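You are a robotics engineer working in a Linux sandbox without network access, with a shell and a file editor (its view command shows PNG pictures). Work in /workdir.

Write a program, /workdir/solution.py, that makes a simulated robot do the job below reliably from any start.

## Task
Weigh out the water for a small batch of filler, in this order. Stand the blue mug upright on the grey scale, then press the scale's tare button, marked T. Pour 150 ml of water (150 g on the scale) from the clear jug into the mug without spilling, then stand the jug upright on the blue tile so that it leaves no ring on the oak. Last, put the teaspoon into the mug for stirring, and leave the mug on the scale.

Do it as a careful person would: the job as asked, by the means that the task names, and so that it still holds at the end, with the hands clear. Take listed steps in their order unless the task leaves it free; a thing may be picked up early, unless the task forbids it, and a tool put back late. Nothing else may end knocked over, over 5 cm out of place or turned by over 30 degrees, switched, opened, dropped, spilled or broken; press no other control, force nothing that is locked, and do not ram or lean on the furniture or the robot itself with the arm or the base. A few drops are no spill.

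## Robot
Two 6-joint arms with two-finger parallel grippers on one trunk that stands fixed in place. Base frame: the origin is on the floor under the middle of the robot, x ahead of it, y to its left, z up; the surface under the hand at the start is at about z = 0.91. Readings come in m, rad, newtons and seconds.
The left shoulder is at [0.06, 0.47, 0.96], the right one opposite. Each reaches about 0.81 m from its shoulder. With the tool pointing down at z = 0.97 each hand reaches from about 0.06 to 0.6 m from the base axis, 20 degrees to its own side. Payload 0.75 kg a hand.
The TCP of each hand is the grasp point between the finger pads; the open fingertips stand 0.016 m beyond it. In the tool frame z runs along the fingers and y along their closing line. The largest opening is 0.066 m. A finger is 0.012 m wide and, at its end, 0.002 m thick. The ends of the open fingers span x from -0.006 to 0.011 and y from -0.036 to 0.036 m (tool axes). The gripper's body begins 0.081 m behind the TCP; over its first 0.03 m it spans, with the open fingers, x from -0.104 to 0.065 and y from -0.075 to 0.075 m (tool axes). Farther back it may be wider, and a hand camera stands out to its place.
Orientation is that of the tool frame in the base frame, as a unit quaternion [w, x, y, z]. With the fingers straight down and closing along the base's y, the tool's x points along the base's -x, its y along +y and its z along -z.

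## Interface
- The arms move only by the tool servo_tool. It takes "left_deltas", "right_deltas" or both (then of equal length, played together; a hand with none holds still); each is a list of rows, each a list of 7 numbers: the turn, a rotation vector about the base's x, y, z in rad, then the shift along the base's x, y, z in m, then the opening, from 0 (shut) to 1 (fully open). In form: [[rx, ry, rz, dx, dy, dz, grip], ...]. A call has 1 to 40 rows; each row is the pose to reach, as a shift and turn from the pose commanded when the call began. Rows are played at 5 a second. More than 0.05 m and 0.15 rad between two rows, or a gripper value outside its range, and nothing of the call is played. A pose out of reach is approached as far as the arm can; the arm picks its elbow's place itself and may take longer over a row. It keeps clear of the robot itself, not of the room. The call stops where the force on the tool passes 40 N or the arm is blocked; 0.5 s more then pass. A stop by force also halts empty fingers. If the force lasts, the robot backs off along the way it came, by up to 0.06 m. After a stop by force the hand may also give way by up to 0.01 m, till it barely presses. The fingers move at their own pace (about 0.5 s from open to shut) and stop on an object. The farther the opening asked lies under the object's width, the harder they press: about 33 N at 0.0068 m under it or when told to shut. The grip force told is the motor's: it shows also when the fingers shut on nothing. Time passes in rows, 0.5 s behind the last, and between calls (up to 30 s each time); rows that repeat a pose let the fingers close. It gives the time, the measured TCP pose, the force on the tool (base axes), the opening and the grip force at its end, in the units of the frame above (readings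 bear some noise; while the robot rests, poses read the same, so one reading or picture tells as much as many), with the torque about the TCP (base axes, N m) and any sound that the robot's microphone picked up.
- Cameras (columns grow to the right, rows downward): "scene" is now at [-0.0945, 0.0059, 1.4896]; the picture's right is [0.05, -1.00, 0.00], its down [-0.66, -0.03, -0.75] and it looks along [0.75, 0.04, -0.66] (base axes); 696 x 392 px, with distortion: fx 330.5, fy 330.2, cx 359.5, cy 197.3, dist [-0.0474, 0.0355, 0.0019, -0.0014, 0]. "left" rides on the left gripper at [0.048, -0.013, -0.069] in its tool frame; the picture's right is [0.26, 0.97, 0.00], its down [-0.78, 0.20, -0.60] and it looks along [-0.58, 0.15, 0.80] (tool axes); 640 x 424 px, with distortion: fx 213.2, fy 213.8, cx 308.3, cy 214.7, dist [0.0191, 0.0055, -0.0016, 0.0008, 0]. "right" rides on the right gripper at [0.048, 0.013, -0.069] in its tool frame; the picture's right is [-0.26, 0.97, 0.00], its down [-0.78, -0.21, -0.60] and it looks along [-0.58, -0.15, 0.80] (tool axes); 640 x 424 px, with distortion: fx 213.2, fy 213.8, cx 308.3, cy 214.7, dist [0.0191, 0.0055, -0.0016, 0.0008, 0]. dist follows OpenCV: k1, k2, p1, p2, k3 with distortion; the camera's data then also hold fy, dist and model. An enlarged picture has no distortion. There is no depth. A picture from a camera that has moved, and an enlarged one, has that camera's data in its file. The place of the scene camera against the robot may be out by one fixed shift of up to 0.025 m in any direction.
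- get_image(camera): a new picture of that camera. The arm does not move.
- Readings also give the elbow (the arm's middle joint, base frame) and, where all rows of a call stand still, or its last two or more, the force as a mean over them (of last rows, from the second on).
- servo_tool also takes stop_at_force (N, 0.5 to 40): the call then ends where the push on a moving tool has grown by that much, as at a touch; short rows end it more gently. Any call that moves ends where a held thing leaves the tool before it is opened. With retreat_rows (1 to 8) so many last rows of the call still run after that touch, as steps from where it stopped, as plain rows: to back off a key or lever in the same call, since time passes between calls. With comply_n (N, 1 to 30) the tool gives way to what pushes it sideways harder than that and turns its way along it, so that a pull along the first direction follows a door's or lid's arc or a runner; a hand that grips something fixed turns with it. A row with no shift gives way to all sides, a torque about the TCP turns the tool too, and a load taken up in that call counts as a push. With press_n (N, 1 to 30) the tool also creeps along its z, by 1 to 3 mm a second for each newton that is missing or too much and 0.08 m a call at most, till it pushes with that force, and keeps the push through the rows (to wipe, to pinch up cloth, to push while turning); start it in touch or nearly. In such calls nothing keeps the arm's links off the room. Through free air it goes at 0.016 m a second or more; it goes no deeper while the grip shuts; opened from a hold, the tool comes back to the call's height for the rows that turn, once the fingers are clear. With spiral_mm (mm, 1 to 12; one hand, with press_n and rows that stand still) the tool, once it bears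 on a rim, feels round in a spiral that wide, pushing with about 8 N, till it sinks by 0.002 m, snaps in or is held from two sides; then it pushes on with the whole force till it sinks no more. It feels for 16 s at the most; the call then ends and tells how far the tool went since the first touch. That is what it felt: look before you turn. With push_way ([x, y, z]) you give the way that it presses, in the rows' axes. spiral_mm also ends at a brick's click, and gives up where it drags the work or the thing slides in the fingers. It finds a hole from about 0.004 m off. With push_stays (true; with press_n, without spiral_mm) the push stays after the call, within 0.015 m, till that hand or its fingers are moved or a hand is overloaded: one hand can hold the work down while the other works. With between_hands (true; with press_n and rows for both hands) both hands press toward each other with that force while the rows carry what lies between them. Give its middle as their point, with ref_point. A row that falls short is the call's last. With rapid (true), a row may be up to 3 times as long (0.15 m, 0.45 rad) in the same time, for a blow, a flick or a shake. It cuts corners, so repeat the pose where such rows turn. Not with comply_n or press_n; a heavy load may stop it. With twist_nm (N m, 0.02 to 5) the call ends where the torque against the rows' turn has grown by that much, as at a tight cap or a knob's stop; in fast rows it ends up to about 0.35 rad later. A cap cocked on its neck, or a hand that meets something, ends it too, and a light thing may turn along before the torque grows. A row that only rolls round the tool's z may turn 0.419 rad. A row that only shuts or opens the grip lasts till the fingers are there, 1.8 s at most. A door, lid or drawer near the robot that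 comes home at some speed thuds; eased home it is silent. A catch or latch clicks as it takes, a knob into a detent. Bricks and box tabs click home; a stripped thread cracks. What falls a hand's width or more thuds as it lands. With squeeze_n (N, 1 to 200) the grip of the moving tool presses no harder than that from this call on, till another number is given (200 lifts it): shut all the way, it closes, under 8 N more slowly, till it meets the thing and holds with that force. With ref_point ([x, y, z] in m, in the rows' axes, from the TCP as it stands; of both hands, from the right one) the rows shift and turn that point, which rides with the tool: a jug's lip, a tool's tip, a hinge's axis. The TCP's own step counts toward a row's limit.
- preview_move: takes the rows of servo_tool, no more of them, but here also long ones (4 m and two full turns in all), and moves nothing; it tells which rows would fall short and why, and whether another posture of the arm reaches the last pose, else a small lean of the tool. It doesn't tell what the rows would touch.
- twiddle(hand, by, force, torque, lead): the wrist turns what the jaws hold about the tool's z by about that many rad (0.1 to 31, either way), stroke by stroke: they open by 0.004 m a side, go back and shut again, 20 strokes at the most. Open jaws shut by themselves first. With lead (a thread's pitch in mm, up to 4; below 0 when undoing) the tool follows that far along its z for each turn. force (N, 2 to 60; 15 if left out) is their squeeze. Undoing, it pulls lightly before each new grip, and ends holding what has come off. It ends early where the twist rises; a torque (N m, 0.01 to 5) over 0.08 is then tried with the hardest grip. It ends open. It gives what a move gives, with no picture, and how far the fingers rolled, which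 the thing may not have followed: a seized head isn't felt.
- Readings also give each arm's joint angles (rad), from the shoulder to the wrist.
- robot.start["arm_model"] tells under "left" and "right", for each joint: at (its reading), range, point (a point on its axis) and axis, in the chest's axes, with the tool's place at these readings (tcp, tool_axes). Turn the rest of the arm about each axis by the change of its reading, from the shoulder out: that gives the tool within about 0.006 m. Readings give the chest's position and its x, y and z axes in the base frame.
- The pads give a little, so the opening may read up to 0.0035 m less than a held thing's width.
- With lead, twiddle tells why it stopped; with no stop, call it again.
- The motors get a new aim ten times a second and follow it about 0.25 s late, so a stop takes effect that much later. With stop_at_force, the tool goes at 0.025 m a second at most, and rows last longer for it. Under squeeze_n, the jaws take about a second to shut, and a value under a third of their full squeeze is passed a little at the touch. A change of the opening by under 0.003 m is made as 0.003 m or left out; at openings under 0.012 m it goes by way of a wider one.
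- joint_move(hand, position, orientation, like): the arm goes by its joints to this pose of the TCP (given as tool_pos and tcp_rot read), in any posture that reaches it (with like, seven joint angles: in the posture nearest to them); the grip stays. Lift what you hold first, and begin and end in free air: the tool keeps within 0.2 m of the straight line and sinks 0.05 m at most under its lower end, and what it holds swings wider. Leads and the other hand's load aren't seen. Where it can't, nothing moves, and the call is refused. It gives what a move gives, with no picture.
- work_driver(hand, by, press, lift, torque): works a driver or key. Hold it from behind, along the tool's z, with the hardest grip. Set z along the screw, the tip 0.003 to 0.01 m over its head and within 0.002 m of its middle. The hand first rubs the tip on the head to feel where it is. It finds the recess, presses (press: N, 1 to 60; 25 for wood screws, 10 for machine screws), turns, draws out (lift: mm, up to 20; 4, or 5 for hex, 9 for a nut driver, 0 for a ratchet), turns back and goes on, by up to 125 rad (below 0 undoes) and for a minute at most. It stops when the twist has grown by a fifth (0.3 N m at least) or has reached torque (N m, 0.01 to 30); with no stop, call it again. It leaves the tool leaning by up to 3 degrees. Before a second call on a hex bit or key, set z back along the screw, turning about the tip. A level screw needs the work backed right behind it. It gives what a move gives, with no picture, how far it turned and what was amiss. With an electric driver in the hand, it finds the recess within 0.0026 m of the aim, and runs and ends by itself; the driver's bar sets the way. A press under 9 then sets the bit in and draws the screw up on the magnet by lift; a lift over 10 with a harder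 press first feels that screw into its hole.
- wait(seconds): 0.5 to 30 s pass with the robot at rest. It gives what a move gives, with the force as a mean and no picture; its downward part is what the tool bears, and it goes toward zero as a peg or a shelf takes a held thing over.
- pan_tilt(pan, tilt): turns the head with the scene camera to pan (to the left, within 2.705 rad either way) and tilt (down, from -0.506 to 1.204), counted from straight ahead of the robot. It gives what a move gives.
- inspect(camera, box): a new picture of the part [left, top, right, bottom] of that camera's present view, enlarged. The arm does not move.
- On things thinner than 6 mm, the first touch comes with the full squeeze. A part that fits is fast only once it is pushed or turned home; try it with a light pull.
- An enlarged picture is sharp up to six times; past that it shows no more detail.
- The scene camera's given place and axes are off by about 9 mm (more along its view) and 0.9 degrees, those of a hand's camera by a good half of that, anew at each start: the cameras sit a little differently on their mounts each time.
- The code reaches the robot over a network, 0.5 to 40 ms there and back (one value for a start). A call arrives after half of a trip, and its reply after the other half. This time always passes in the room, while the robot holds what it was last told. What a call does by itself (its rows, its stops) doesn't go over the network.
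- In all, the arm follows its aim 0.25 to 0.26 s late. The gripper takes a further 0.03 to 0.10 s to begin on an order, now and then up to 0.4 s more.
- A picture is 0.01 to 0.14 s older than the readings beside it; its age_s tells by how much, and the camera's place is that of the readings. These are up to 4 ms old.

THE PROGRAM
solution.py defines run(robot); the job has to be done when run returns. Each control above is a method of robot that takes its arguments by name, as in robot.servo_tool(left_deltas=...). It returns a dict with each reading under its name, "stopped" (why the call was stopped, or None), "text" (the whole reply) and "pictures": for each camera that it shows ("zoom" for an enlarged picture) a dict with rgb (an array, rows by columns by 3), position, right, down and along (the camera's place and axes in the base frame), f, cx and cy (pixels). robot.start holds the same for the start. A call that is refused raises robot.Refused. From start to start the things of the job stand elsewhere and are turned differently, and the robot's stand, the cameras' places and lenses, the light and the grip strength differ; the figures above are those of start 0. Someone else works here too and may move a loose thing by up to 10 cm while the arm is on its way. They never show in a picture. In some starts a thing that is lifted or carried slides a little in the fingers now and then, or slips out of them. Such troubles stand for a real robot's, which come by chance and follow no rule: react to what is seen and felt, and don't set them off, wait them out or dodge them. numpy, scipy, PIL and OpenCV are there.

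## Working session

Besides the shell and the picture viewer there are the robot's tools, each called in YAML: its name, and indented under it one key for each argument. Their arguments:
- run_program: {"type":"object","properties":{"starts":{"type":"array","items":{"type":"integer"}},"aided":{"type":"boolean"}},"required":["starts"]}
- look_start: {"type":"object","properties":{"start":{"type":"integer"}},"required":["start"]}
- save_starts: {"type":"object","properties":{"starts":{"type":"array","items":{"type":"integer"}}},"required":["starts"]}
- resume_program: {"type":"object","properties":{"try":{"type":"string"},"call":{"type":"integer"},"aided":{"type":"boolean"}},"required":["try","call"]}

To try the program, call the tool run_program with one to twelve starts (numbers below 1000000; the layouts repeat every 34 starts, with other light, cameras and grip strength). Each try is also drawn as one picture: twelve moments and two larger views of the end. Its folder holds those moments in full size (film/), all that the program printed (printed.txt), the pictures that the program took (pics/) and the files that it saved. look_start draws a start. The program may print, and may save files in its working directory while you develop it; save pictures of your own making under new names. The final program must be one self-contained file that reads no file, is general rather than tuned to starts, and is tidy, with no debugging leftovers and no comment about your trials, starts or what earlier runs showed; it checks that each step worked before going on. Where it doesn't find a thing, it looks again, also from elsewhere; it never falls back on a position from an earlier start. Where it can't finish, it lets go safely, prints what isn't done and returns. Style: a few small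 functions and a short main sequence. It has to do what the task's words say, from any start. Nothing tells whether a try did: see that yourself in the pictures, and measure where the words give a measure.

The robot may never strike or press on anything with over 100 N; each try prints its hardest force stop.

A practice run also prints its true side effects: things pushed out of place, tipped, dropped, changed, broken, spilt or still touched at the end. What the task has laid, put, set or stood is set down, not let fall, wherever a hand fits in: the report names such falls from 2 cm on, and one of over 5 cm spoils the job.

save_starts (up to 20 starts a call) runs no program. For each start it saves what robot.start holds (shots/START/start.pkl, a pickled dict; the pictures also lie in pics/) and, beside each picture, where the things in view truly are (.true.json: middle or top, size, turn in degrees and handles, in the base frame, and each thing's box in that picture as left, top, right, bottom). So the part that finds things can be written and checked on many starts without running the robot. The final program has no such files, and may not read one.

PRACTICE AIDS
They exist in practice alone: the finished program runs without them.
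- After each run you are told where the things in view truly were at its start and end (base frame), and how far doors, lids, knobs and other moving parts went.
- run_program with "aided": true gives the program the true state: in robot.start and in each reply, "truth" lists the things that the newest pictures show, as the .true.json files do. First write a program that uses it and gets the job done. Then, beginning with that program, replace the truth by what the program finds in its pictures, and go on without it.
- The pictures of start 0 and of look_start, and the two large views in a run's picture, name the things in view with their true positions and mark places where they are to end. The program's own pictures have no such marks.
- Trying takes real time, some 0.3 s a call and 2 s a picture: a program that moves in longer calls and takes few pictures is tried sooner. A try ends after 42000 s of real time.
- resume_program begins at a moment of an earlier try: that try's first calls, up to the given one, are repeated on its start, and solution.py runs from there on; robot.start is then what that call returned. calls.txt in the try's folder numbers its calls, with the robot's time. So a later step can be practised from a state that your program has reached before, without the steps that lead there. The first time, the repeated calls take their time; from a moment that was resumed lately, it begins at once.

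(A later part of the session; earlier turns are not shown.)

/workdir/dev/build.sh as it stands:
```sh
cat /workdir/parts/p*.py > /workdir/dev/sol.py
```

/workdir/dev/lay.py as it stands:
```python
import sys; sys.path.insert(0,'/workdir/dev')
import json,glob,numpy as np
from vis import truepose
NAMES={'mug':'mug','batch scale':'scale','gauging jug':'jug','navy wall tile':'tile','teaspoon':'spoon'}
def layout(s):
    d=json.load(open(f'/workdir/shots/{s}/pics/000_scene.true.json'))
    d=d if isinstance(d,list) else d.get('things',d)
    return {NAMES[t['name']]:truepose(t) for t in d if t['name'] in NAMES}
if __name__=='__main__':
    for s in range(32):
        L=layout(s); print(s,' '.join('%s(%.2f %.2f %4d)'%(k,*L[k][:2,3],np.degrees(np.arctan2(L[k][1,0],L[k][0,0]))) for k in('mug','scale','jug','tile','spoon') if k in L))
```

```bash
cd /workdir && cat parts/p5.py parts/p6.py
```

```text
def skin(name):
    """Points all over a thing, in its own frame."""
    if name == 'spoon':
        return np.vstack([SPOON_BOWL[::3], SPOON_SIDE[::3] * [1, 0, 1]])
    foot, top = WALL[name]
    rings = [arc(foot + (top - foot) * k + 0.001, HEIGHT[name] * k, 17) for k in np.linspace(0, 1, 9)]
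    return np.vstack(rings + [HANDLE[name][::2] * [1.07, 1, 1]])


SKIN = {name: skin(name) for name in ('mug', 'jug', 'spoon')}


class Arm:
    """One arm. Its poses are true poses in the map; it makes up for its own drift, sag and friction."""

    def __init__(self, robot, side, table):
        self.robot, self.side, self.table = robot, side, table
        self.sent = self.reading()
        self.goal, self.friction = solve(side, self.sent), FRICTION[0]
        self.sag, self.slack = np.zeros(6), np.zeros(6)
        self.drift, self.offset = Drift(side), np.zeros(6)
        self.opening, self.climb, self.load, self.hold = self.width(), 1, None, np.eye(4)
        self.home, self.wide = None, View(robot.start['pictures'][side])
        self.wide.camera = inv(self.sent) @ self.wide.camera
        self.mount = find_mount(self.wide, self.opening)
        table.arms.append(self)

    def other(self):
        return next(arm for arm in self.table.arms if arm is not self)

    def read(self, name):
        return self.table.reply[f'{self.side}_{name}']

    def width(self):
        return self.read('grip_width')

    def reading(self):
        pose = shift(*self.read('tool_pos'))
        pose[:3, :3] = Rotation.from_quat(np.roll(self.read('tcp_rot'), -1)).as_matrix()
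        return pose

    def pose(self, joints=None):
        joints = solve(self.side, self.reading()) if joints is None else joints
        return nudge(links(self.side, joints)[2], self.drift.mean(joints))

    def joints_for(self, pose):
        rough = solve(self.side, nudge(pose, -self.offset), REACH)
        return solve(self.side, nudge(pose, -self.drift.mean(rough)), REACH)

    def reaches(self, pose):
        joints = self.joints_for(pose)
        return np.abs(joints - np.clip(joints, LOWEST, HIGHEST)).max() < 0.03

    def balls(self, pose=None, opening=None):
        """Balls that enclose the fingers (the first eight), the hand and the forearm."""
        pose, opening = self.pose() if pose is None else pose, self.width() if opening is None else opening
        fingers = FINGER + [0, opening / 2, 0, 0]
        local = np.vstack([fingers, fingers * [1, -1, 1, 1], GRIPPER])
        elbow, wrist, _ = links(self.side, solve(self.side, pose))
        forearm = np.c_[np.linspace(wrist[:3, 3], elbow[:3, 3], 7)[1:], np.full(6, 0.04)]
        return np.vstack([np.c_[put(pose, local[:, :3]), local[:, 3]], forearm])

    def spare(self, poses, reserve=0.0):
        """How far these poses lie within the arm's reach, less a reserve; the last centimetres count little."""
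        spare = REACH - max(size(wrist_of(self.side, pose) - self.offset[:3]) for pose in poses)
        return max(spare - 0.01 - reserve, min(spare, spare / (3 + 100 * reserve)))

    def ease(self, poses):
        """How far these poses lie within the arm's reach and its joints' limits, a radian counting as 0.1 m."""
        joints = np.array([solve(self.side, nudge(pose, -self.offset), REACH) for pose in poses])
        return min(self.spare(poses), 0.1 * np.c_[np.delete(joints - LOWEST, 2, 1), HIGHEST - joints].min())

    def room(self, poses, things, opening, touched=(), load=None, hold=None):
        """The least margin over these poses, up to 0.035 m. Fingers and load may meet what is touched."""
        least = min(self.ease(poses), 0.035)
        if least < -0.01:
            return least
        balls = np.array([self.balls(pose, opening) for pose in poses])
        ends, rest = balls[:, :8].reshape(-1, 4), balls[:, 8:].reshape(-1, 4)
        if load:
            points = np.vstack([put(pose @ hold, SKIN[load]) for pose in poses])
            ends = np.vstack([ends, np.c_[points, np.zeros(len(points))]])
        low = rest if 'table' in touched else np.vstack([ends, rest])
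        things = dict(without(things, load), trunk=flat(-0.05, 0, 0))
        return min(least, clearance(rest, things), clearance(ends, without(things, *touched)),
                   (low[:, 2] - low[:, 3]).min() - TABLE)

    def play(self, goals, push=0.0, stops=3):
        """Move through these joint positions, bearing down with push newtons.

        A vessel is carried in short stretches, since a change of the opening tells that it has slid.
        Near full stretch friction alone can trip the force limit; there the move goes on after so many stops.
        """
        aims, (lift, stride) = [self.sent], (1.2, 3) if self.load in RADIUS else (0, 40)
        for goal in goals:
            upward = levers(self.side, goal)[2]
            self.friction, droop = [1, -upward[1]] @ FRICTION, [1, -upward[1]] @ DROOP
            self.slack, self.goal = np.clip(self.slack + 7 * (goal - self.goal), -self.friction, self.friction), goal
            lead = self.sag + self.slack - droop + (lift - push) * upward / STIFFNESS
            joints = np.clip(goal + lead, LOWEST - 0.03, HIGHEST + 0.02)
            aims += between(aims[-1], links(self.side, joints)[2], 0.045, 0.14)
        for first in range(1, len(aims), stride):
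            part, width = aims[first:first + stride], self.width()
            rows = [np.r_[np.roll(gap(self.sent, aim), 3), min(1, self.opening / WIDEST)].tolist() for aim in part]
            reply = self.table.reply = self.robot.servo_tool(**{self.side + '_deltas': rows})
            self.sent = part[-1]
            stopped = reply['stopped'] or ('out of reach' if 'out of reach' in reply['text'] else '')
            if stopped:
                self.sent = self.reading()
                self.relax()
            if self.load and (self.width() < 0.0005 or 'left the' in stopped):
                name, self.load = self.load, None
                self.relax()
                raise Trouble(f'the {name} has slipped out of the {self.side} hand')
            if self.load in RADIUS and abs(self.width() - width) > 0.0012:
                self.relax()
                raise Slid(f'the {self.load} has slid in the {self.side} hand')
            if 'force' in stopped and stops and size(wrist_of(self.side, self.sent)) > REACH - 0.08:
                return self.play(goals[size(np.array(goals) - self.goal).argmin():], push, stops - 1)
            if stopped:
                raise Stopped(f'the {self.side} arm was {stopped}')

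    def descend(self, pose, push=0.0):
        """Come down from just above a pose until the hand or its load bears; a halt higher up may be mere friction."""
        self.follow([shift(z=0.014) @ pose], 0.006)
        try:
            halts = 0
            for height in np.arange(0.006, -0.036, -0.004):
                before = self.reading()[2, 3]
                self.play([self.joints_for(shift(z=height) @ pose)], stops=int(height > 0))
                firm = self.read('force')[2] > 15
                halts = halts + 1 if before - self.reading()[2, 3] < (0.0028 if firm else 0.0012) else 0
                if height < 0 and halts > max(self.pose()[2, 3] - pose[2, 3], 0) / 0.003:
                    break
            if push:
                self.play([self.goal], push, 0)
        except (Stopped, Slid):
            if self.pose()[2, 3] > pose[2, 3] + 0.01:
                raise

    def relax(self):
        """Take the place where the arm is as its goal."""
        self.goal, self.slack = solve(self.side, self.reading()), np.zeros(6)

    def settle(self, within=0.0015):
        """Work off what the soft joints still lack of their goal, unless something is in the way."""
        for _ in range(5):
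            miss = gap(self.reading(), links(self.side, self.goal)[2])
            if size(miss[:3]) < within and size(miss[3:]) < 10 * within:
                return
            if self.read('force')[2] > 20:
                self.relax()
                raise Stopped(f'the {self.side} hand bears on something')
            lack = self.goal - solve(self.side, self.reading())
            onward = self.slack * np.sign(lack) > 0.8 * self.friction
            self.sag = np.clip(self.sag + 0.9 * lack * (onward | (np.abs(lack) > self.friction)), -0.06, 0.06)
            self.slack = np.where(np.abs(lack) > 0.002, np.sign(lack) * self.friction, self.slack)
            self.play([self.goal])

    def follow(self, poses, step=0.015, within=0.0015):
        """Move on straight lines through these poses."""
        way = [self.pose(self.goal)]
        for pose in poses:
            way += between(way[-1], pose, step, 4 * step)
        self.play([self.joints_for(pose) for pose in way[1:]])
        self.settle(within)

    def free_ways(self, target):
        """Ways to a pose by the joints, lower ones first; the spoon rises away from the edge."""
        start = self.pose(self.goal)
        for slope, rise in product((0.8, 0) if self.load else [0], (0, 0.004, 0.025, 0.05, 0.08, 0.12, 0.16)):
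            ends, top = [], max(start[2, 3], target[2, 3]) + rise
            for pose in (start, target):
                lift = min(top - pose[2, 3], 0.02 * (rise > 0) + 2 * rise)
                aside = target[:2, 3] - pose[:2, 3] if slope else SHOULDER[self.side][:2] - pose[:2, 3]
                ends.append(shift(*((slope or 0.35) * lift * aside / (size(aside) + 1e-9)), lift) @ pose)
            first, last = (np.clip(self.joints_for(pose), LOWEST + 0.1, HIGHEST - 0.1) for pose in ends)
            count = int(max(np.abs(last - first)[:3].sum() / 0.07, np.abs(last - first).max() / 0.12)) + 2
            across = [self.pose(joints) for joints in np.linspace(first, last, count)]
            yield between(start, ends[0]) * (rise > 0) + across + between(ends[1], target)

    def low_ways(self, target):
        """Ways for a vessel, upright and just clear of what is below. Those come first on which it could fall least."""
        start, ways = self.pose(self.goal), []
        direct = gap(start, target)
        across = np.cross(direct[:3], [0, 0, 1]) / (size(direct[:2]) + 1e-9)
        for share, bow, twist in grid((0.1, 0.3, 0.5, 0.9), np.arange(-5, 6) * 0.04, (0, -0.35, 0.35)):
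            via = nudge(nudge(start, share * direct), np.r_[bow * across, 0, 0, twist])
            if bow and not self.table.bears((via @ self.hold)[:3, 3], 0.02):
                continue
            poses = np.array([start] + between(start, via, 0.015, 0.06) + between(via, target, 0.015, 0.06))
            points, index = np.array([put(pose @ self.hold, SKIN[self.load]) for pose in poses]), np.arange(len(poses))
            margin = np.minimum(0.004 + 0.007 * np.minimum(index, index[::-1]), 0.028)
            clear = poses[:, 2, 3] + 0.022 - hanging(points, self.table.things, margin[:, None]).min(1)
            for rise in (0, 0.02, 0.05, 0.1):
                needs = np.r_[start[2, 3], clear[1:-1] + rise, target[2, 3]]
                heights = (needs - 0.015 * np.abs(index[:, None] - index)).max(1)
                heights = np.min([heights, needs[0] + 0.025 * index, needs[-1] + 0.025 * index[::-1]], 0)
                lifts = heights - poses[:, 2, 3]
                falls = np.maximum(points[..., 2].min(1) + lifts - TABLE - 0.015, 0.007)
                way = [shift(z=lift) @ pose for lift, pose in zip(lifts, poses)]
                ways.append((falls.sum() + 0.1 * abs(twist), way))
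        return [way[1:] for _, way in sorted(ways, key=lambda entry: entry[0])]

    def travel(self, target, within=0.003):
        """Go to a pose by the lowest way that keeps clear of everything; a load needs less room below."""
        def room(poses):
            hold = self.hold @ shift(z=0.01)
            return self.room(poses, self.table.things, max(self.width(), self.opening), (), self.load, hold)

        enough = min(0.028, room([self.pose(self.goal)]), room([target])) - 0.004
        most, chosen = -1, None
        for way in self.low_ways(target) if self.load in RADIUS else self.free_ways(target):
            if room(way[::3]) > most and (margin := room(way)) > most:
                goals = [self.joints_for(pose) for pose in way]
                if np.abs(np.diff([self.goal] + goals, axis=0)).max() < 0.5:
                    most, chosen = margin, goals
            if most > enough:
                break
        if most < min(enough, 0.004):
            raise NoWay(f'the {self.side} arm has no clear way')
        self.play(chosen)
        self.settle(within)

    def grip(self, opening):
        self.opening = opening
        self.play([self.goal])

    def park(self):
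        side = np.sign(SHOULDER[self.side][1])
        self.travel(tool([0.3, 0.52 * side, 1.175], 0.15 * side, 1.25), 0.02)

    def view(self, box=None, finest=1e4):
        """A picture from the hand's camera, or an enlarged part of it, with the fingers and the other arm masked."""
        if box is None:
            view = View(self.robot.get_image(camera=self.side)['pictures'][self.side])
        else:
            view = View(self.robot.inspect(camera=self.side, box=box)['pictures']['zoom'], finest)
        view.camera = self.mount
        profile = (0, 0.005), (0.03, 0.017), (0.05, 0.04), (0.075, 0.05)
        for side, stretch in product((-1, 1), (profile[:2], profile[1:])):
            view.hide([[0.0025 + across * (0.007 + flare * back), side * (self.width() / 2 + out), 0.018 - back]
                       for back, thick in stretch for across in (-1, 1)
                       for out, flare in ((-0.002, 0.25), (thick, 0.05))])
        view.camera = self.pose() @ self.mount
        view.hide_balls(self.other().balls())
        return view

    def zoom(self, points, name=None, finest=450):
        self.wide.camera = self.pose() @ self.mount
        view = self.view(self.wide.box_round(points), finest)
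        view.oak = self.wide.oak
        return view

    def look(self):
        """Find the hand's true pose from what its camera sees of the map. Gives the picture."""
        view, joints = self.view(), solve(self.side, self.reading())
        bare = view.mask.copy()
        if self.load:
            view.hide(hull_of(self.load, self.pose() @ self.hold, 0.006))
        motion, spread, matches = register([view], self.table.things, self.pose()[:3, 3], self.drift.covariance(joints))
        if matches >= 50:
            error = gap(self.reading(), inv(motion) @ self.pose())
            self.drift.add(joints, error, 16 * spread + np.diag([0.0008] * 3 + [0.003] * 3) ** 2)
            self.offset = self.drift.mean(joints) * [1, 1, 1, 0, 0, 0]
        view.camera, view.mask, self.wide = self.pose() @ self.mount, bare, view
        view.find_oak()
        return view

    def vessel_hold(self):
        """How the vessel sits in the hand, from its camera and the head's; it may have swung down."""
        own, fits = self.look(), []
        pose, guess = self.pose(), self.pose() @ self.hold
        head, pivot = self.table.zoom(hull_of(self.load, guess, 0.05)), put(pose, [0, 0, 0.005])
< truncated lines 277-329 >
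...options):
    """The option with the highest score, in which the first millimetres of margin count most."""
    def score(option):
        return option[1] + np.interp(option[0], [0, 0.008, 0.018, 0.035], [-0.05, 0.008, 0.018, 0.027])

    return max((option for option in options if option[0] > 0.002), default=(-1, 0, None), key=score)


# The tool's pose in the thing's frame, the opening to come with, and 1 to come in from above or 0 to come straight.
Grasp = namedtuple('Grasp', 'pose opening climb')


def grasps(name, kind):
    """Ways to hold a thing, with their merits."""
    if kind == 'loop':
        # With one finger through its handle, the full jug can't swing down.
        return [(Grasp(tool((0.0785, 0, 0.076), side * (np.pi / 2 + skew), pitch) @ shift(z=0.016), 0.034, 0),
                 -0.03 * (pitch - 0.5) ** 2 - 0.01 * abs(skew - 0.15))
                for side, skew, pitch in grid((-1, 1), (0.15, 0.35), (0.35, 0.5, 0.7))]
    if kind == 'handle':
        # The fingers hold best where they cross the handle's upper corner.
        return [(Grasp(tool((0.044, 0, 0.072 - 0.023 * np.tan(pitch)), np.pi, pitch), 0.06, 1),
                 -0.004 - 0.14 * (pitch - 0.75) ** 2) for pitch in (0.6, 0.75, 0.9)]
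    if kind == 'stem':
        return [(Grasp(tool((-0.03, 0, 0.001), turn, pitch), opening, 1), opening - 0.03 - 0.02 * abs(pitch - 1.5))
                for turn, pitch, opening in grid((0, np.pi), (1.4, 0.85, 1.0, 1.2, 1.57, 1.75), (0.03, 0.02))]
    # Only a flat hand reaches a far rim, and it can't dip in as deep.
    pitches = (0.9, 1.05, 1.2, 1.45) if kind == 'rim' else (0.4, 0.52, 0.64, 0.75)
    depths = np.interp(pitches, [0.4, 0.75], [0.008, 0.022])
    pinches = [(tool((0.0365, way * depth / 2 / np.tan(pitch), HEIGHT[name] - depth), way * np.pi / 2, pitch), pitch)
               for way, (pitch, depth) in product((-1, 1), zip(pitches, depths))]
    return [(Grasp(rot('z', angle) @ pose, 0.03, 1), -0.2 * min(pitch - 1.25, 0) ** 2)
            for angle, (pose, pitch) in product(np.linspace(1.25, TURN - 1.25, 13), pinches)]


def backed(pose, distance, climb=1):
    """The pose from which the tool comes in: back along its fingers and, with climb, as far up."""
    way = np.array([0, 0, climb]) - pose[:3, 2]
    return shift(*(distance * way / size(way))) @ pose


def hover(arm, pose):
    """The pose, well within reach, from which the hand's camera has a good look at what the tool is to meet."""
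    pose = shift(z=0.012) @ pose @ shift(z=-0.095)
    wrist = wrist_of(arm.side, pose)
    return shift(*wrist * min((REACH - 0.035) / size(wrist) - 1, 0)) @ pose


def outward(arm, pose):
    return heading(pose[:3, 3] - SHOULDER[arm.side])


def facing(arm, pose, hold):
    """The yaw of a thing at this pose with which the wrist that holds it lies between it and the shoulder."""
    return outward(arm, pose) - heading(-put(inv(hold), [0, 0, -HAND]))


def pick_room(arm, name, place, grasp):
    pose, things = place @ grasp.pose, {**arm.table.things, name: place}
    touched = (name, 'table', 'scale') if place[2, 3] > TABLE + 0.012 else (name, 'table')
    poses = [pose, backed(pose, 0.035, grasp.climb), hover(arm, pose), shift(z=0.028) @ pose]
    return arm.room(poses, things, grasp.opening, touched)


def grips(arms, name, kinds, uses):
    """Options to take a thing so that each use, which gives options for an arm and a hold, has room too.

    No hold turns out quite as planned, so a use that leaves few options has little margin.
    """
    for arm, kind in product(arms, kinds):
        for grasp, merit in grasps(name, kind):
            margin = pick_room(arm, name, arm.table.things[name], grasp)
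            for use in uses if margin > 0.002 else ():
                options = [option for option in use(arm, inv(grasp.pose)) if option[0] > 0.002]
                later, worth, _ = top(options)
                margin, merit = min(margin, later, 0.003 * len(options)), merit + worth
            yield margin, merit, (arm, grasp)


def passage(arm, name, hold, pose):
    """How easily the arm brings a thing straight from where it is to this pose of the tool."""
    start = arm.pose() if arm.load else shift(z=0.022) @ arm.table.things[name] @ inv(hold)
    way = [start] + between(start, pose, 0.07, 0.3)
    jump = np.abs(np.diff([solve(arm.side, pose) for pose in way], axis=0)).max()
    return arm.ease(way[1:]) if jump < 0.9 and abs(gap(start, pose)[5]) < 2.9 else -1


def placings(name, places, support, arm, hold):
    """Options to set a thing down at one of these places, each a pair of pose and merit."""
    things = arm.table.things
    for place, merit in places:
        pose = place @ inv(hold)
        if arm.ease([pose]) > 0.002 and (ease := passage(arm, name, hold, shift(z=0.03) @ pose)) > 0.002:
            margin = arm.room([pose, shift(z=0.028) @ pose], things, 0.03, (support, 'table'), name, hold)
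            sweep = gap(arm.pose() @ hold if arm.load else things[name], place)[5]
            yield min(margin, ease), merit - 0.002 * abs(sweep), place


def scale_places(table):
    """Places for the mug, with merits: near the scale's middle, in both arms' reach, clear of button and jug."""
    things, scale = table.things, table.things['scale']
    pourer, setter = sorted(table.arms, key=lambda arm: SHOULDER[arm.side] @ (things['mug'] - things['jug'])[:3, 3])
    jug_side = outward(pourer, scale) + 1.83 * np.sign(SHOULDER[pourer.side][1])
    options = list(presses(table.arms, without(things, 'mug')))
    margins = np.array([margin for margin, _, _ in options])
    hands = np.array([np.vstack([arm.balls(pose, 0), arm.balls(backed(pose, 0.05), 0)]) for *_, (arm, pose) in options])

    def cost(place, weight=0):
        pouring, setting = (size((place[:3, 3] - SHOULDER[arm.side])[:2]) for arm in (pourer, setter))
        pressing = np.minimum(margins, clearance(hands, dict(mug=place))).max()
        return (size((place[:3, 3] - put(scale, [0, 0.012, 0]))[:2]) + 4 * max(pouring - 0.73, 0)
                + weight * max(setting - 0.63, 0) + 12 * max(0.01 - pressing, 0))

    def merit(place):
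        off_controls = size(put(place, [0.07, 0, 0]) - put(scale, [BUTTON, DISPLAY])).min()
        under_jug = max(np.cos(heading(place[:, 0]) - jug_side) - 0.4, 0)
        return 0.2 * min(off_controls - 0.1, 0) - 0.04 * under_jug - 0.25 * cost(place)

    spots = grid(np.arange(-6, 7) * 0.007, np.arange(-4, 8) * 0.007, [HEIGHT['scale']])
    spots = [scale @ shift(*spot) @ rot('z', heading(spot - BUTTON)) for spot in spots if size(spot - BUTTON) > 0.085]
    chosen = {np.argmin([cost(spot, weight) for spot in spots]) for weight in (0, 1.4, 3)}
    places = [spots[k] @ rot('z', yaw) for k in chosen for yaw in np.arange(0, TURN, TURN / 24)]
    return [(place, merit(place)) for place in places]


def tile_places(arm, hold):
    """Options to stand the jug on the tile."""
    tile = arm.table.things['tile']
    places = [(flat(*put(tile, [along, 0, 0])[:2], facing(arm, tile, hold) + swing, TABLE + HEIGHT['tile']),
               -0.3 * abs(along) - 0.005 * abs(swing))
              for along, swing in grid(np.arange(-2, 3) * 0.012, np.arange(-5, 6) * 0.2)]
    return placings('jug', places, 'tile', arm, hold)


def handy_places(arm, name, grasp):
    """Places on the table near a thing's own, with merits, the best first: where this grasp is easy, else nearer.

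    A hand that holds a thing to one side of it has most freedom when it is turned to the other.
    """
    pose, hold, places = arm.table.things[name], inv(grasp.pose), []
    pulls, asides = (-0.05, -0.025, 0, 0.03, 0.07, 0.12, 0.18, 0.25), (-0.12, -0.07, -0.03, 0, 0.03, 0.07, 0.12)
    for pull, aside, swing in grid(pulls, asides, np.arange(-12, 13) * 0.25):
        spot = put(flat(*pose[:2, 3], outward(arm, pose)), [-pull, aside, 0])[:2]
        place = flat(*spot, facing(arm, pose, hold) - 7 * hold[1, 3] + swing)
        points = put(place, SKIN[name])
        free = clearance(np.c_[points, np.zeros(len(points))], without(arm.table.things, name)) > 0.008
        if free and arm.table.bears(hull_of(name, place, 0), 0.012).all():
            room, far = pick_room(arm, name, place, grasp), max(size(spot - SHOULDER[arm.side][:2]) - 0.66, 0)
            places.append((place, max(room, -0.02) - 0.012 * abs(swing) - 0.1 * np.hypot(pull, aside) - 0.5 * far))
    return sorted(places, key=lambda entry: -entry[1])[:500]


def prospects(table, name, kinds, uses):
    """Options to make a thing handy for one of the hands, each a list of places, judged by the best of them."""
    home, ways = table.things[name], grasps(name, kinds[0])
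    for arm, second in product(table.arms, (0, 1)):
        places = handy_places(arm, name, ways[second * len(ways) // 2][0])
        change = gap(home, places[0][0] if places else home)
        if size(change[:3]) > 0.02 or size(change[3:]) > 0.3:
            table.things[name], merit = places[0]
            margin = max(margin for margin, _, _ in grips([arm], name, kinds, uses))
            table.things[name] = home
            yield margin, merit - 0.02 * second, places


def presses(arms, things):
    """Options to press the tare button with the lowest corner of the shut fingers."""
    button = things['scale'] @ shift(*BUTTON)
    for arm, swing, pitch, roll in product(arms, np.arange(-4, 5) * 0.3, np.arange(0.65, 1.6, 0.13), (0, -0.7, 0.7)):
        pose = tool(button[:3, 3], outward(arm, button) + swing, pitch, roll)
        pose = pose @ shift(*(np.tanh(4 * pose[2, :2]) * [0.004, 0.002]))
        margin = arm.room([pose, backed(pose, 0.05)], things, 0, ('scale', 'table'))
        yield margin, 0.012 * pitch - 0.003 * abs(roll), (arm, pose)


def pouring(arm, way, lip, tilt):
    """The jug's pose, tilted toward the heading way over the part of its rim at the angle lip from its handle."""
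    mug = arm.table.things['mug']
    toward = SHOULDER[arm.side][:2] - mug[:2, 3]
    aim = mug[:2, 3] + toward / size(toward) * np.clip(size(toward) - 0.78, 0, 0.007)
    back = np.interp(tilt, [0, 0.6, 0.85], [0.062, 0.017, 0.003])
    steep = max(tilt, 0.6)
    over = (0.016 + (RADIUS['mug'] - min(back, 0.017)) * np.cos(steep)) / np.sin(steep)
    return (flat(*aim, way, mug[2, 3] + HEIGHT['mug'] + over) @ shift(-back) @ rot('y', tilt)
            @ shift(-0.039, 0, -HEIGHT['jug']) @ rot('z', -lip))


def pour_poses(arm, way, lip, hold):
    return [pouring(arm, way, lip, tilt) @ inv(hold) for tilt in (0, 0.3, 0.6, 0.85, 1.15, 1.47)]


def apart(balls, others):
    return (size(balls[:, None, :3] - others[:, :3]) - balls[:, 3:] - others[:, 3]).min()


def swept(arm, hold, poses):
    """Balls round an arm and the jug in its hand, over these poses of the tool."""
    jug = [np.c_[put(pose @ hold, grid([0], [0], (0.02, 0.06, 0.1))), np.full(3, 0.047)] for pose in poses]
    return np.vstack(jug + [arm.balls(pose, 0.01) for pose in poses])


def sight(things, camera, balls):
    """By how much, up to 0.015 m, the lines from a camera to the display pass the things and these balls."""
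    points = np.linspace(display_corners(things['scale']), camera[:3, 3], 50).reshape(-1, 3)
    lines = np.c_[points, np.zeros(len(points))]
    return min(clearance(lines, without(things, 'scale', 'jug')), apart(lines, balls), 0.015)


def pours(arm, hold):
    """Options to pour from the jug: way, lip, and whether the head camera sees the display meanwhile.

    The pour begins well short of full stretch, where lifting the jug would trip the force limit.
    """
    things = arm.table.things
    for swing, lip in grid(np.arange(-6, 7) * 0.2, np.pi + np.arange(-3, 4) * 0.23):
        way = facing(arm, things['mug'], hold) + swing + lip
        poses = pour_poses(arm, way, lip, hold)
        if arm.ease(poses) > 0.002 and np.abs(np.diff([solve(arm.side, pose) for pose in poses], axis=0)).max() < 1.0:
            jug = np.vstack([put(pose @ hold, SKIN['jug']) for pose in poses])
            if clearance(np.c_[jug, np.zeros(len(jug))], dict(mug=things['mug'])) > 0.009:
                seen = max(sight(things, arm.table.wide.camera, swept(arm, hold, poses[2:])), 0)
                merit = 2 * seen - 0.02 * abs(lip - np.pi) - 0.003 * abs(swing)
                margin = min(arm.room(poses, things, 0.01, ('mug',), 'jug', hold), passage(arm, 'jug', hold, poses[0]),
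                             arm.spare(poses[:1], 0.025))
                yield margin, merit, (way, lip, seen > 0.005)


def lookouts(arm, busy):
    """Options to watch the scale's display with a free hand, clear of the balls that the other one sweeps."""
    things = arm.table.things
    display = things['scale'] @ shift(*DISPLAY)
    for swing, pitch, distance in grid(np.arange(-4, 5) * 0.3, (0.6, 0.8, 1.0, 1.2), (0.17, 0.22, 0.28)):
        pose = tool(display[:3, 3], outward(arm, display) + swing, pitch) @ shift(z=-distance)
        if arm.ease([pose]) > 0.002:
            margin = min(arm.room([pose], things, WIDEST), apart(arm.balls(pose, WIDEST), busy) - 0.02)
            merit = 3 * sight(things, pose @ arm.mount, busy) - 0.02 * arm.table.blind(pose @ arm.mount)
            yield margin, merit - 0.003 * abs(swing) - 0.01 * abs(pitch - 0.9), pose


def watched_pours(arm):
    """Options to pour from the jug as it is held: way, lip and, if the other hand must watch, what it has to avoid."""
    table = arm.table
    for margin, merit, (way, lip, seen) in pours(arm, arm.hold):
        if seen and not table.blind(table.wide.camera):
            yield margin, merit + 0.05, (way, lip, None)
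        elif margin > 0.002:
            busy = swept(arm, arm.hold, pour_poses(arm, way, lip, arm.hold) + [arm.pose()])
            room, worth, _ = top(lookouts(arm.other(), busy))
            yield margin, merit + max(room + worth, 0) / 2, (way, lip, busy if room > 0 else None)


def dips(arm, hold):
    """Options to lower the spoon upright into the mug, each a way down until its bowl is just over the bottom.

    The bowl passes the rim on the near side, since its weight may have swung it away from the hand.
    """
    things = arm.table.things
    mug = things['mug']
    for swing, lean in grid(np.arange(-4, 5) * 0.25, (-0.24, -0.12, 0, 0.12, 0.24)):
        axis = flat(*mug[:2, 3], outward(arm, mug) + swing, mug[2, 3] + 0.055)
        upright = rot('y', np.pi / 2 + lean) @ rot('x', np.pi) @ shift(-0.03, 0, -0.008) @ inv(hold)
        way = [axis @ shift((0.04 * lean - 0.014) * min(height / 0.06, 1), 0, height) @ upright
               for height in (0.11, 0.085, 0.06, 0.03, 0.014, 0)]
        fingers, hand = (clearance(part, dict(mug=mug)) for part in np.split(arm.balls(way[-1], 0.02), [8]))
        room = arm.room([*way[:4:2], way[-1], backed(way[-1], 0.05)], things, 0.02, ('mug', 'scale'), 'spoon', hold)
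        yield min(room, fingers + 0.01, hand - 0.005), -0.003 * abs(swing) - 0.01 * abs(lean), way
```

```bash
cd /workdir && cat parts/p7.py; cat dev/test_full.py
```

```text
# ------------------------------------------------------------------------------------- handling

def look_round(arm):
    """Bring a free hand to two views of the table and yield at each."""
    side = np.sign(SHOULDER[arm.side][1])
    ahead = outward(arm, arm.table.things.get('scale', flat(0.55, 0, 0)))
    arm.opening = WIDEST
    for swing in (0.0, 0.5 * side):
        spot = put(flat(*SHOULDER[arm.side][:2], ahead - swing / 2), [0.42, 0, 0.225])
        arm.travel(tool(spot, ahead + swing, 1.15), 0.02)
        yield arm.look()


def seek(table, name):
    """Look for a thing near its last place, else anywhere, else with the hands' cameras; True if it was found."""
    if name in table.things and table.update(name) or table.search(name, table):
        return True
    for arm in table.arms:
        if not arm.load:
            found = any(table.search(name, arm) for _ in look_round(arm))
            arm.park()
            if found:
                return True
    return False


def find(table, name):
    if not seek(table, name):
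        raise Trouble(f'the {name} was not found')


def confirm(arm, name):
    """With the hand close to a thing, make sure that it is still where the map has it."""
    pose = arm.table.things[name]
    views = [arm.table.zoom(hull_of(name, pose, 0.045), name), arm.look()]
    clear = views[:1] if arm.load in RADIUS else views
    shares = [(view, share) for view in clear for share in [match(view, name, pose)] if share is not None]
    faint = shares and np.mean([share for _, share in shares + shares[:1]]) < 0.3
    if faint or any(share < 0.55 and strayed(view, name, pose, share) for view, share in shares[:1]):
        raise Trouble(f'the {name} is no longer where it was')
    return views


def take(arm, name, grasp):
    """Close in on a thing, grip it and lift it."""
    things, pose = arm.table.things, arm.table.things[name] @ grasp.pose
    arm.opening, arm.climb = grasp.opening, grasp.climb
    arm.travel(hover(arm, pose))
    views = confirm(arm, name)
    if name in HANDLE:
        turned = spin(views, name, things[name], 0.09)
        if abs(gap(things[name], turned)[5]) > 0.16:
            things[name] = turned
            raise Trouble(f'the handle of the {name} points elsewhere')
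    arm.follow([backed(pose, 0.035, arm.climb)], 0.01)
    confirm(arm, name)
    if name == 'spoon':
        arm.descend(pose)
        arm.relax()
        arm.grip(grasp.opening)
    else:
        arm.follow([pose], 0.01)
    confirm(arm, name)
    arm.grip(0)
    if not 0.001 < arm.width() < 0.018:
        arm.grip(grasp.opening)
        if name == 'spoon':
            del things[name]
        raise Trouble(f'the {arm.side} hand has missed the {name}')
    arm.home = things.pop(name)
    arm.load, arm.hold = name, inv(grasp.pose) if name == 'spoon' else inv(arm.pose()) @ arm.home
    arm.hoist()
    if name in RADIUS and (arm.pose() @ arm.hold)[2, 2] < np.cos(0.4):
        raise Slid(f'the {name} hangs askew in the {arm.side} hand')


def release(arm, opening):
    arm.load = None
    arm.relax()
    arm.grip(opening)
    arm.follow([backed(arm.pose(), 0.075, arm.climb)], 0.01, 0.03)
    arm.climb = 1


def set_down(arm, place, support=None, within=None):
    """Stand the load at a place and let go; given a distance within, set it again where it is farther off."""
    table, name = arm.table, arm.load
    arm.travel(shift(z=0.02) @ place @ inv(arm.hold))
    if support:
        confirm(arm, support)
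    if arm.track() > 0.012:
        arm.travel(shift(z=0.02) @ place @ inv(arm.hold))
    for again in (True, True, False):
        arm.descend(place @ inv(arm.hold))
        if not (again and within) or abs((arm.pose() @ arm.hold)[2, 3] - place[2, 3]) > 0.008:
            break
        view = table.zoom(hull_of(name, place, 0.04))
        seen, share = refine(view, name, place, [0.006, 0.006, 0, 0.04, 0.04, 0.05], [7, 4, 3, 2, 2])
        if share < 0.4 or size((seen - place)[:2, 3]) < within:
            break
        arm.hold = inv(arm.pose()) @ seen
        arm.relax()
        arm.follow([shift(z=0.016) @ arm.pose()], 0.008, 0.006)
    table.things[name] = place
    release(arm, 0.034)


def bring_round(table, name, places):
    """Set a thing down again at one of these places; a vessel is lifted by its rim."""
    def turnings(arm, hold):
        return islice((entry for entry in placings(name, places, 'table', arm, hold) if entry[0] > 0.002), 6)

    plan = top(grips(table.arms, name, ['rim', 'far rim'] if name in RADIUS else ['stem'], [turnings]))[2]
    if plan:
        arm, grasp = plan
        take(arm, name, grasp)
        set_down(arm, best(turnings(arm, arm.hold), f'turn the {name}'))
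        arm.park()
        find(table, name)


def fetch(table, name, kinds, uses):
    """Get a thing into a hand, held in one of these ways so that it can be put to these uses. Gives the arm.

    Each hold of it that has proved useless raises the margin below which it is brought round first.
    """
    for arm in table.arms:
        if arm.load == name:
            return arm
    find(table, name)
    options = list(grips(table.arms, name, kinds, uses))
    for enough in (0.01 + 0.02 * table.useless_holds.count(name), 0.002):
        margin = max(margin for margin, _, _ in options)
        if margin < enough and not (name == 'jug' and table.wet):
            prospect, _, places = top(prospects(table, name, kinds, uses))
            if places and prospect > min(margin, 0.01):
                bring_round(table, name, places)
                options = list(grips(table.arms, name, kinds, uses))
    arm, grasp = best(options, f'take the {name}')
    take(arm, name, grasp)
    return arm


def read_scale(table, eyes, clearness=0.78):
    """The grams on the display, read by the first eye that can; that eye is put first."""
    scale, cameras = table.things['scale'], []
    for eye in list(eyes):
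        view = eye.zoom(display_corners(scale, 0.016), finest=2500)
        share, grams = read_display(view, scale)
        if share > clearness and grams > table.grams - 8:
            eyes.sort(key=lambda other: other is not eye)
            return grams
        cameras.append(view.camera[:3, 3])
    table.blind_spots += cameras
    raise Trouble("the scale can't be read")


def watch(arm, busy):
    """Bring a free hand to where its camera sees the display well, clear of these balls. Gives the reading."""
    arm.opening = WIDEST
    for clearness in (0.88, 0.86, 0.83, 0.78):
        arm.travel(best(lookouts(arm, busy), 'see the display'), 0.02)
        arm.look()
        with suppress(Trouble):
            return read_scale(arm.table, [arm], clearness)
    raise Trouble("the scale can't be read")


def weigh(table):
    """Read the scale while both hands are free and parked, by a hand's camera if the head can't."""
    with suppress(Trouble):
        return read_scale(table, [table])
    arm = max(table.arms, key=lambda arm: sum(top(lookouts(arm, arm.other().balls()))[:2]))
    grams = watch(arm, arm.other().balls())
    arm.park()
    return grams


def stream(arm, pose_at, tilt, eyes):
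    """Tilt the jug on steadily and tip it back just in time. Gives the steepest tilt.

    The flow is kept brisk to the end, since a slow one runs down the outside of the jug.
    """
    table, before, pause = arm.table, arm.table.grams, np.inf
    pace = np.clip((TARGET - before) / 15, 0.5, 1)
    try:
        while pause > 0.92:
            tilt += pace * TILT_STEP
            if tilt > 1.6:
                raise Trouble('the jug has run dry')
            arm.play([arm.joints_for(pose_at(tilt))])
            if pause == np.inf:
                arm.settle(0.005)
            table.grams = read_scale(table, eyes)
            if table.grams > before + 1:
                pause = ((TARGET - table.grams) / pace - AFTERFLOW) / EBB
        time.sleep(max(pause, 0))
    finally:
        if arm.load:
            arm.play([arm.joints_for(pose_at(tilt - back)) for back in (0.11, 0.2)])
    return tilt


# ---------------------------------------------------------------------------------------- steps

def survey(table):
    """find the things"""
    for arm in table.arms:
        arm.park()
    table.face()
    for name in ('scale', 'mug', 'jug', 'tile'):
        find(table, name)
        if name in ('scale', 'tile') and table.views:
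            table.level()
    table.search('cup', table)
    table.search('spoon', table)
    for arm in table.arms:
        list(look_round(arm))
        arm.park()


def stand_mug(table):
    """stand the mug on the scale"""
    find(table, 'scale')
    if not stands_on(table, 'mug'):
        settings = partial(placings, 'mug', scale_places(table), 'scale')
        arm = fetch(table, 'mug', ['handle', 'rim'], [settings])
        set_down(arm, best(settings(arm, arm.hold), 'reach the scale'), 'scale')
        arm.park()
    if not stands_on(table, 'mug'):
        raise Trouble('the mug is not on the scale')


def stands_on(table, name, inset=0.029):
    """True if a vessel's middle lies over its base, at least this far from the edge."""
    find(table, name)
    return lies_on(BASE[name], table.things[BASE[name]], table.things[name][:3, 3], inset)


def tare(table):
    """tare the scale"""
    stand_mug(table)
    for push in (2.5, 5, 9):
        arm, pose = best(presses(table.arms, table.things), 'press the tare button')
        arm.opening = 0
        arm.travel(backed(pose, 0.05))
        confirm(arm, 'scale')
        arm.follow([shift(z=0.014) @ pose])
        confirm(arm, 'scale')
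        arm.descend(pose, push)
        arm.follow([shift(z=0.02) @ pose, backed(pose, 0.07)], within=0.03)
        arm.park()
        if weigh(table) == 0:
            return
    raise Trouble('the scale does not show zero')


def pour(table):
    """pour the water"""
    find(table, 'mug')
    arm = fetch(table, 'jug', ['loop'], [pours, tile_places])
    find(table, 'mug')
    way, lip, busy = best(watched_pours(arm), 'pour')
    eyes, steepest = [table, arm], 0.6

    def pose_at(tilt):
        return pouring(arm, way, lip, tilt) @ inv(arm.hold)

    if busy is not None:
        watch(arm.other(), busy)
        eyes.insert(0, arm.other())
    arm.travel(pose_at(0))
    confirm(arm, 'mug')
    arm.check_hold()
    try:
        arm.follow([pose_at(tilt) for tilt in (0.2, 0.4, 0.55)], 0.012)
        table.grams = read_scale(table, eyes)
        while table.grams < TARGET - 5:
            arm.check_hold()
            if not arm.reaches(pose_at(1.3)):
                raise NoWay(f'the {arm.side} wrist has no room to tilt the jug')
            table.wet = True
            arm.follow([pose_at(max(steepest - 0.12, 0.6))], 0.012, 0.003)
            steepest = stream(arm, pose_at, max(steepest - 0.1, 0.6), eyes)
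            table.reply = table.robot.wait(seconds=1.5)
            table.grams = read_scale(table, eyes)
    finally:
        if arm.load:
            tilt = np.arccos(min((arm.pose() @ arm.hold)[2, 2], 1))
            arm.follow([pose_at(tilt * k) for k in (0.8, 0.6, 0.4, 0.2, 0)], within=0.01)
    if busy is not None:
        arm.other().park()


def stand_jug(table):
    """stand the jug on the tile"""
    find(table, 'tile')
    for inset in (0.0325, 0.0325, 0.0305):
        if 'jug' in table.things and stands_on(table, 'jug', inset):
            return
        arm = fetch(table, 'jug', ['loop'], [tile_places])
        set_down(arm, best(tile_places(arm, arm.hold), 'reach the tile'), 'tile', 0.0025)
        arm.park()
    if not stands_on(table, 'jug', 0.0265):
        raise Trouble('the jug is not on the tile')


def add_spoon(table):
    """put the teaspoon into the mug"""
    find(table, 'mug')
    if 'spoon' not in table.things and holds_spoon(table):
        return
    arm = fetch(table, 'spoon', ['stem'], [dips])
    way = best(dips(arm, arm.hold), 'reach into the mug')
    arm.travel(way[0])
    confirm(arm, 'mug')
    try:
        for pose in way[:4]:
            arm.follow([pose], 0.008, 0.004)
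    except Trouble:
        arm.follow(way[:1], 0.01, 0.02)
        raise
    with suppress(Stopped):
        for pose in way[4:]:
            arm.follow([pose], 0.008, 0.004)
    release(arm, 0.024)
    arm.park()
    if not (stands_on(table, 'mug') and holds_spoon(table)):
        raise Trouble('the spoon is not in the mug')


def holds_spoon(table):
    """True if the scale bears the spoon, and not on its bare plate."""
    return weigh(table) > table.grams + 15 and not table.search('spoon', table, anywhere=False)


def put_back(arm):
    """Stand the load where it came from; a wet jug goes on the tile.

    A vessel that has swung so far that the hand would have to point upward is left to rock onto its foot.
    """
    table, name = arm.table, arm.load
    arm.track()
    arm.hoist()
    if name == 'jug' and table.wet:
        set_down(arm, best(tile_places(arm, arm.hold), 'reach the tile'), 'tile', 0.0025)
    else:
        lean = max(np.arcsin((arm.home @ inv(arm.hold))[2, 2]) - 0.05, 0)
        set_down(arm, arm.home @ shift(-0.036) @ rot('y', -lean) @ shift(0.036))
        table.things[name] = arm.home


def recover(table, trouble):
    """Put back what is held, but for a wet jug that sits well, clear the hands away and map the table anew."""
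    for arm in table.arms:
        if arm.load and isinstance(trouble, NoWay):
            table.useless_holds.append(arm.load)
        if arm.load and (isinstance(trouble, (Slid, NoWay)) or not (arm.load == 'jug' and table.wet)):
            put_back(arm)
        elif not arm.load and arm.pose()[2, 3] < TABLE + 0.2:
            release(arm, max(arm.opening, 0.03))
        if not arm.load:
            arm.park()
    for name in list(table.things):
        if not table.update(name):
            table.search(name, table)


def let_go(arm):
    """Put down what is still held, in its place if there is a way and else right below, and clear the hand away."""
    for _ in range(2):
        with suppress(Exception):
            if arm.load:
                put_back(arm)
    with suppress(Exception):
        if arm.load:
            arm.descend(shift(z=-arm.headroom()) @ arm.pose())
    with suppress(Exception):
        if arm.load or arm.pose()[2, 3] < TABLE + 0.2:
            release(arm, 0.034)
        arm.park()


def attempt(step, table):
    """Try a step a few times; True once it is done."""
    last = None
    for _ in range(8):
        try:
            if last:
                recover(table, last)
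            step(table)
            return True
        except Exception as trouble:
            print(f'Trying to {step.__doc__}: {trouble}.')
            last = trouble
    return False


def run(robot):
    table = Table(robot)
    for side in ('left', 'right'):
        Arm(robot, side, table)
    steps = [survey, stand_mug, tare, pour, stand_jug, add_spoon]
    while steps and attempt(steps[0], table):
        del steps[0]
    if steps:
        for arm in table.arms:
            let_go(arm)
        print('Not done:', '; '.join(step.__doc__ for step in steps))
    else:
        print(f'Done, with {table.grams} g of water in the mug.')
import sys; sys.path.insert(0,'/workdir/dev')
import dbg, sol
def run(robot): sol.run(dbg.instrument(robot,'truth' in robot.start))
```

```bash
cd /workdir && sh dev/build.sh && python dev/lint.py; time (SEL="[24,26,0,19]" OMP_NUM_THREADS=1 timeout 560 python dev/t60.py "[0]" 2>&1 | tail -30)
```

```text
unused ['_', '__init__']
undefined []
zoom unused locals {'name'}
1819 lines; longest 120 over 120: 0
26/0  ok r mug p1.20, -> (0.54 -0.28 173), n29 22/22, r mug p0.60, n22 32/41, l jug p0.50 loop-1.72, n20 30/53, n10 36/41, r spoon p1.20, off 0 14 [] 13s
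 0/0  ok r mug p0.75, n18 32/41, l jug p0.50 loop+1.72, n24 34/53, n36 43/125, r spoon p1.40, off -0 14 [] 6s
24/0  ok r mug p1.20, -> (0.41 -0.08 96), n37 22/22, l mug p0.90, n30 28/41, l jug p1.45, -> (0.48 0.34 134), n10 22/22, l jug p0.35 loop-1.72, n11 32/53, n13 32/41, l spoon p1.40, off -0 14 [] 26s
19/0  ok r mug p1.20, n22 34/41, l jug p1.45, -> (0.34 0.09 83), n28 22/22, l jug p0.35 loop-1.72, n21 26/53, n6 31/38, r spoon p1.40, off -42 -28 [] 17s
4 of 4 falls mean 30 >50: 0.04 >70: 0.02 n 84
real	0m36.780s
user	1m1.249s
sys	0m0.684s
```

```bash
cd /workdir && for r in 057_start178 036_start51 055_start121 039_start84 056_start153; do echo == $r; grep -E "search (scale|spoon)" runs/$r/log.txt | head -4; done; sed -n 270,335p parts/p5.py; sed -n 1,12p parts/p6.py
```

```text
== 057_start178
   -- search scale (667 -2 929 y90 t0)
   -- search spoon (406 -37 910 y77 t0)
   -- search spoon False
== 036_start51
   -- search scale (650 -101 930 y90 t0)
   -- search spoon (461 -258 910 y-100 t0)
== 055_start121
   -- search scale (582 -192 941 y76 t0)
   -- search spoon (357 -371 910 y101 t0)
   -- search spoon False
== 039_start84
   -- search scale (533 -31 930 y-88 t0)
   -- search spoon (364 -235 910 y72 t0)
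== 056_start153
   -- search scale (609 -110 899 y-91 t0)
   -- search spoon (432 -263 910 y-101 t0)
   -- search spoon False
        return view

    def vessel_hold(self):
        """How the vessel sits in the hand, from its camera and the head's; it may have swung down."""
        own, fits = self.look(), []
        pose, guess = self.pose(), self.pose() @ self.hold
        head, pivot = self.table.zoom(hull_of(self.load, guess, 0.05)), put(pose, [0, 0, 0.005])
        ray, hinge = (pivot - head.camera[:3, 3]) / size(pivot - head.camera[:3, 3]), pose[:3, 1]
        spread = block_diag(0.004 ** 2 * (np.eye(3) - 0.7 * np.outer(ray, ray)),
                            0.045 ** 2 * (np.eye(3) + 4 * np.outer(hinge, hinge)))
        down = hinge * np.sign(np.cross(guess[:3, 3] - pivot, [0, 0, -1]) @ hinge)
        for swing in (0, 0.25, 0.5, 0.8):
            swung = nudge(shift(*pivot), np.r_[0, 0, 0, swing * down]) @ shift(*-pivot) @ guess
            motion, _, matches = register([head, own], {self.load: swung}, pivot, spread)
            if matches > 22:
                fits.append(motion @ swung)

        def score(fit):
            return sum(view.agreement(*view.trace(edges_of(self.load, fit, view.camera)[None]), 2.5)[0]
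                       for view in (head, own)) - 0.1 * size(gap(guess, fit)[3:])

        return inv(pose) @ max(fits, key=score, default=guess)

    def track(self):
        """Bring a vessel's place in the hand up to date. Gives how far it has moved."""
        if self.load not in RADIUS:
            return 0
        before, self.hold = self.hold, self.vessel_hold()
        return size(put(self.hold, SKIN[self.load]) - put(before, SKIN[self.load])).max()

    def check_hold(self):
        if self.track() > 0.028:
            raise Slid(f'the {self.load} has slid in the {self.side} hand')

    def headroom(self):
        """How far the load hangs over the table, the scale and the tile."""
        bases = {name: self.table.things[name] for name in BASE.values()}
        return hanging(put(self.pose() @ self.hold, SKIN[self.load]), bases).min()

    def hoist(self):
        """Lift the load clear of what is under it, also if it gives in the fingers meanwhile."""
        for _ in range(3):
            if self.headroom() < 0.01:
                with suppress(Slid):
                    self.follow([shift(z=0.022 - max(self.headroom(), 0)) @ self.pose(self.goal)], 0.008, 0.003)
                self.track()


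# ------------------------------------------------------------------------------------- planning
# An option is a triple of margin (m of room and reach to spare), merit and plan.

def best(options, what):
    """The plan with the highest score among those that have a margin at all."""
    margin, _, plan = top(options)
    if margin < 0:
        raise NoWay(f'there is no way to {what}')
    return plan
```

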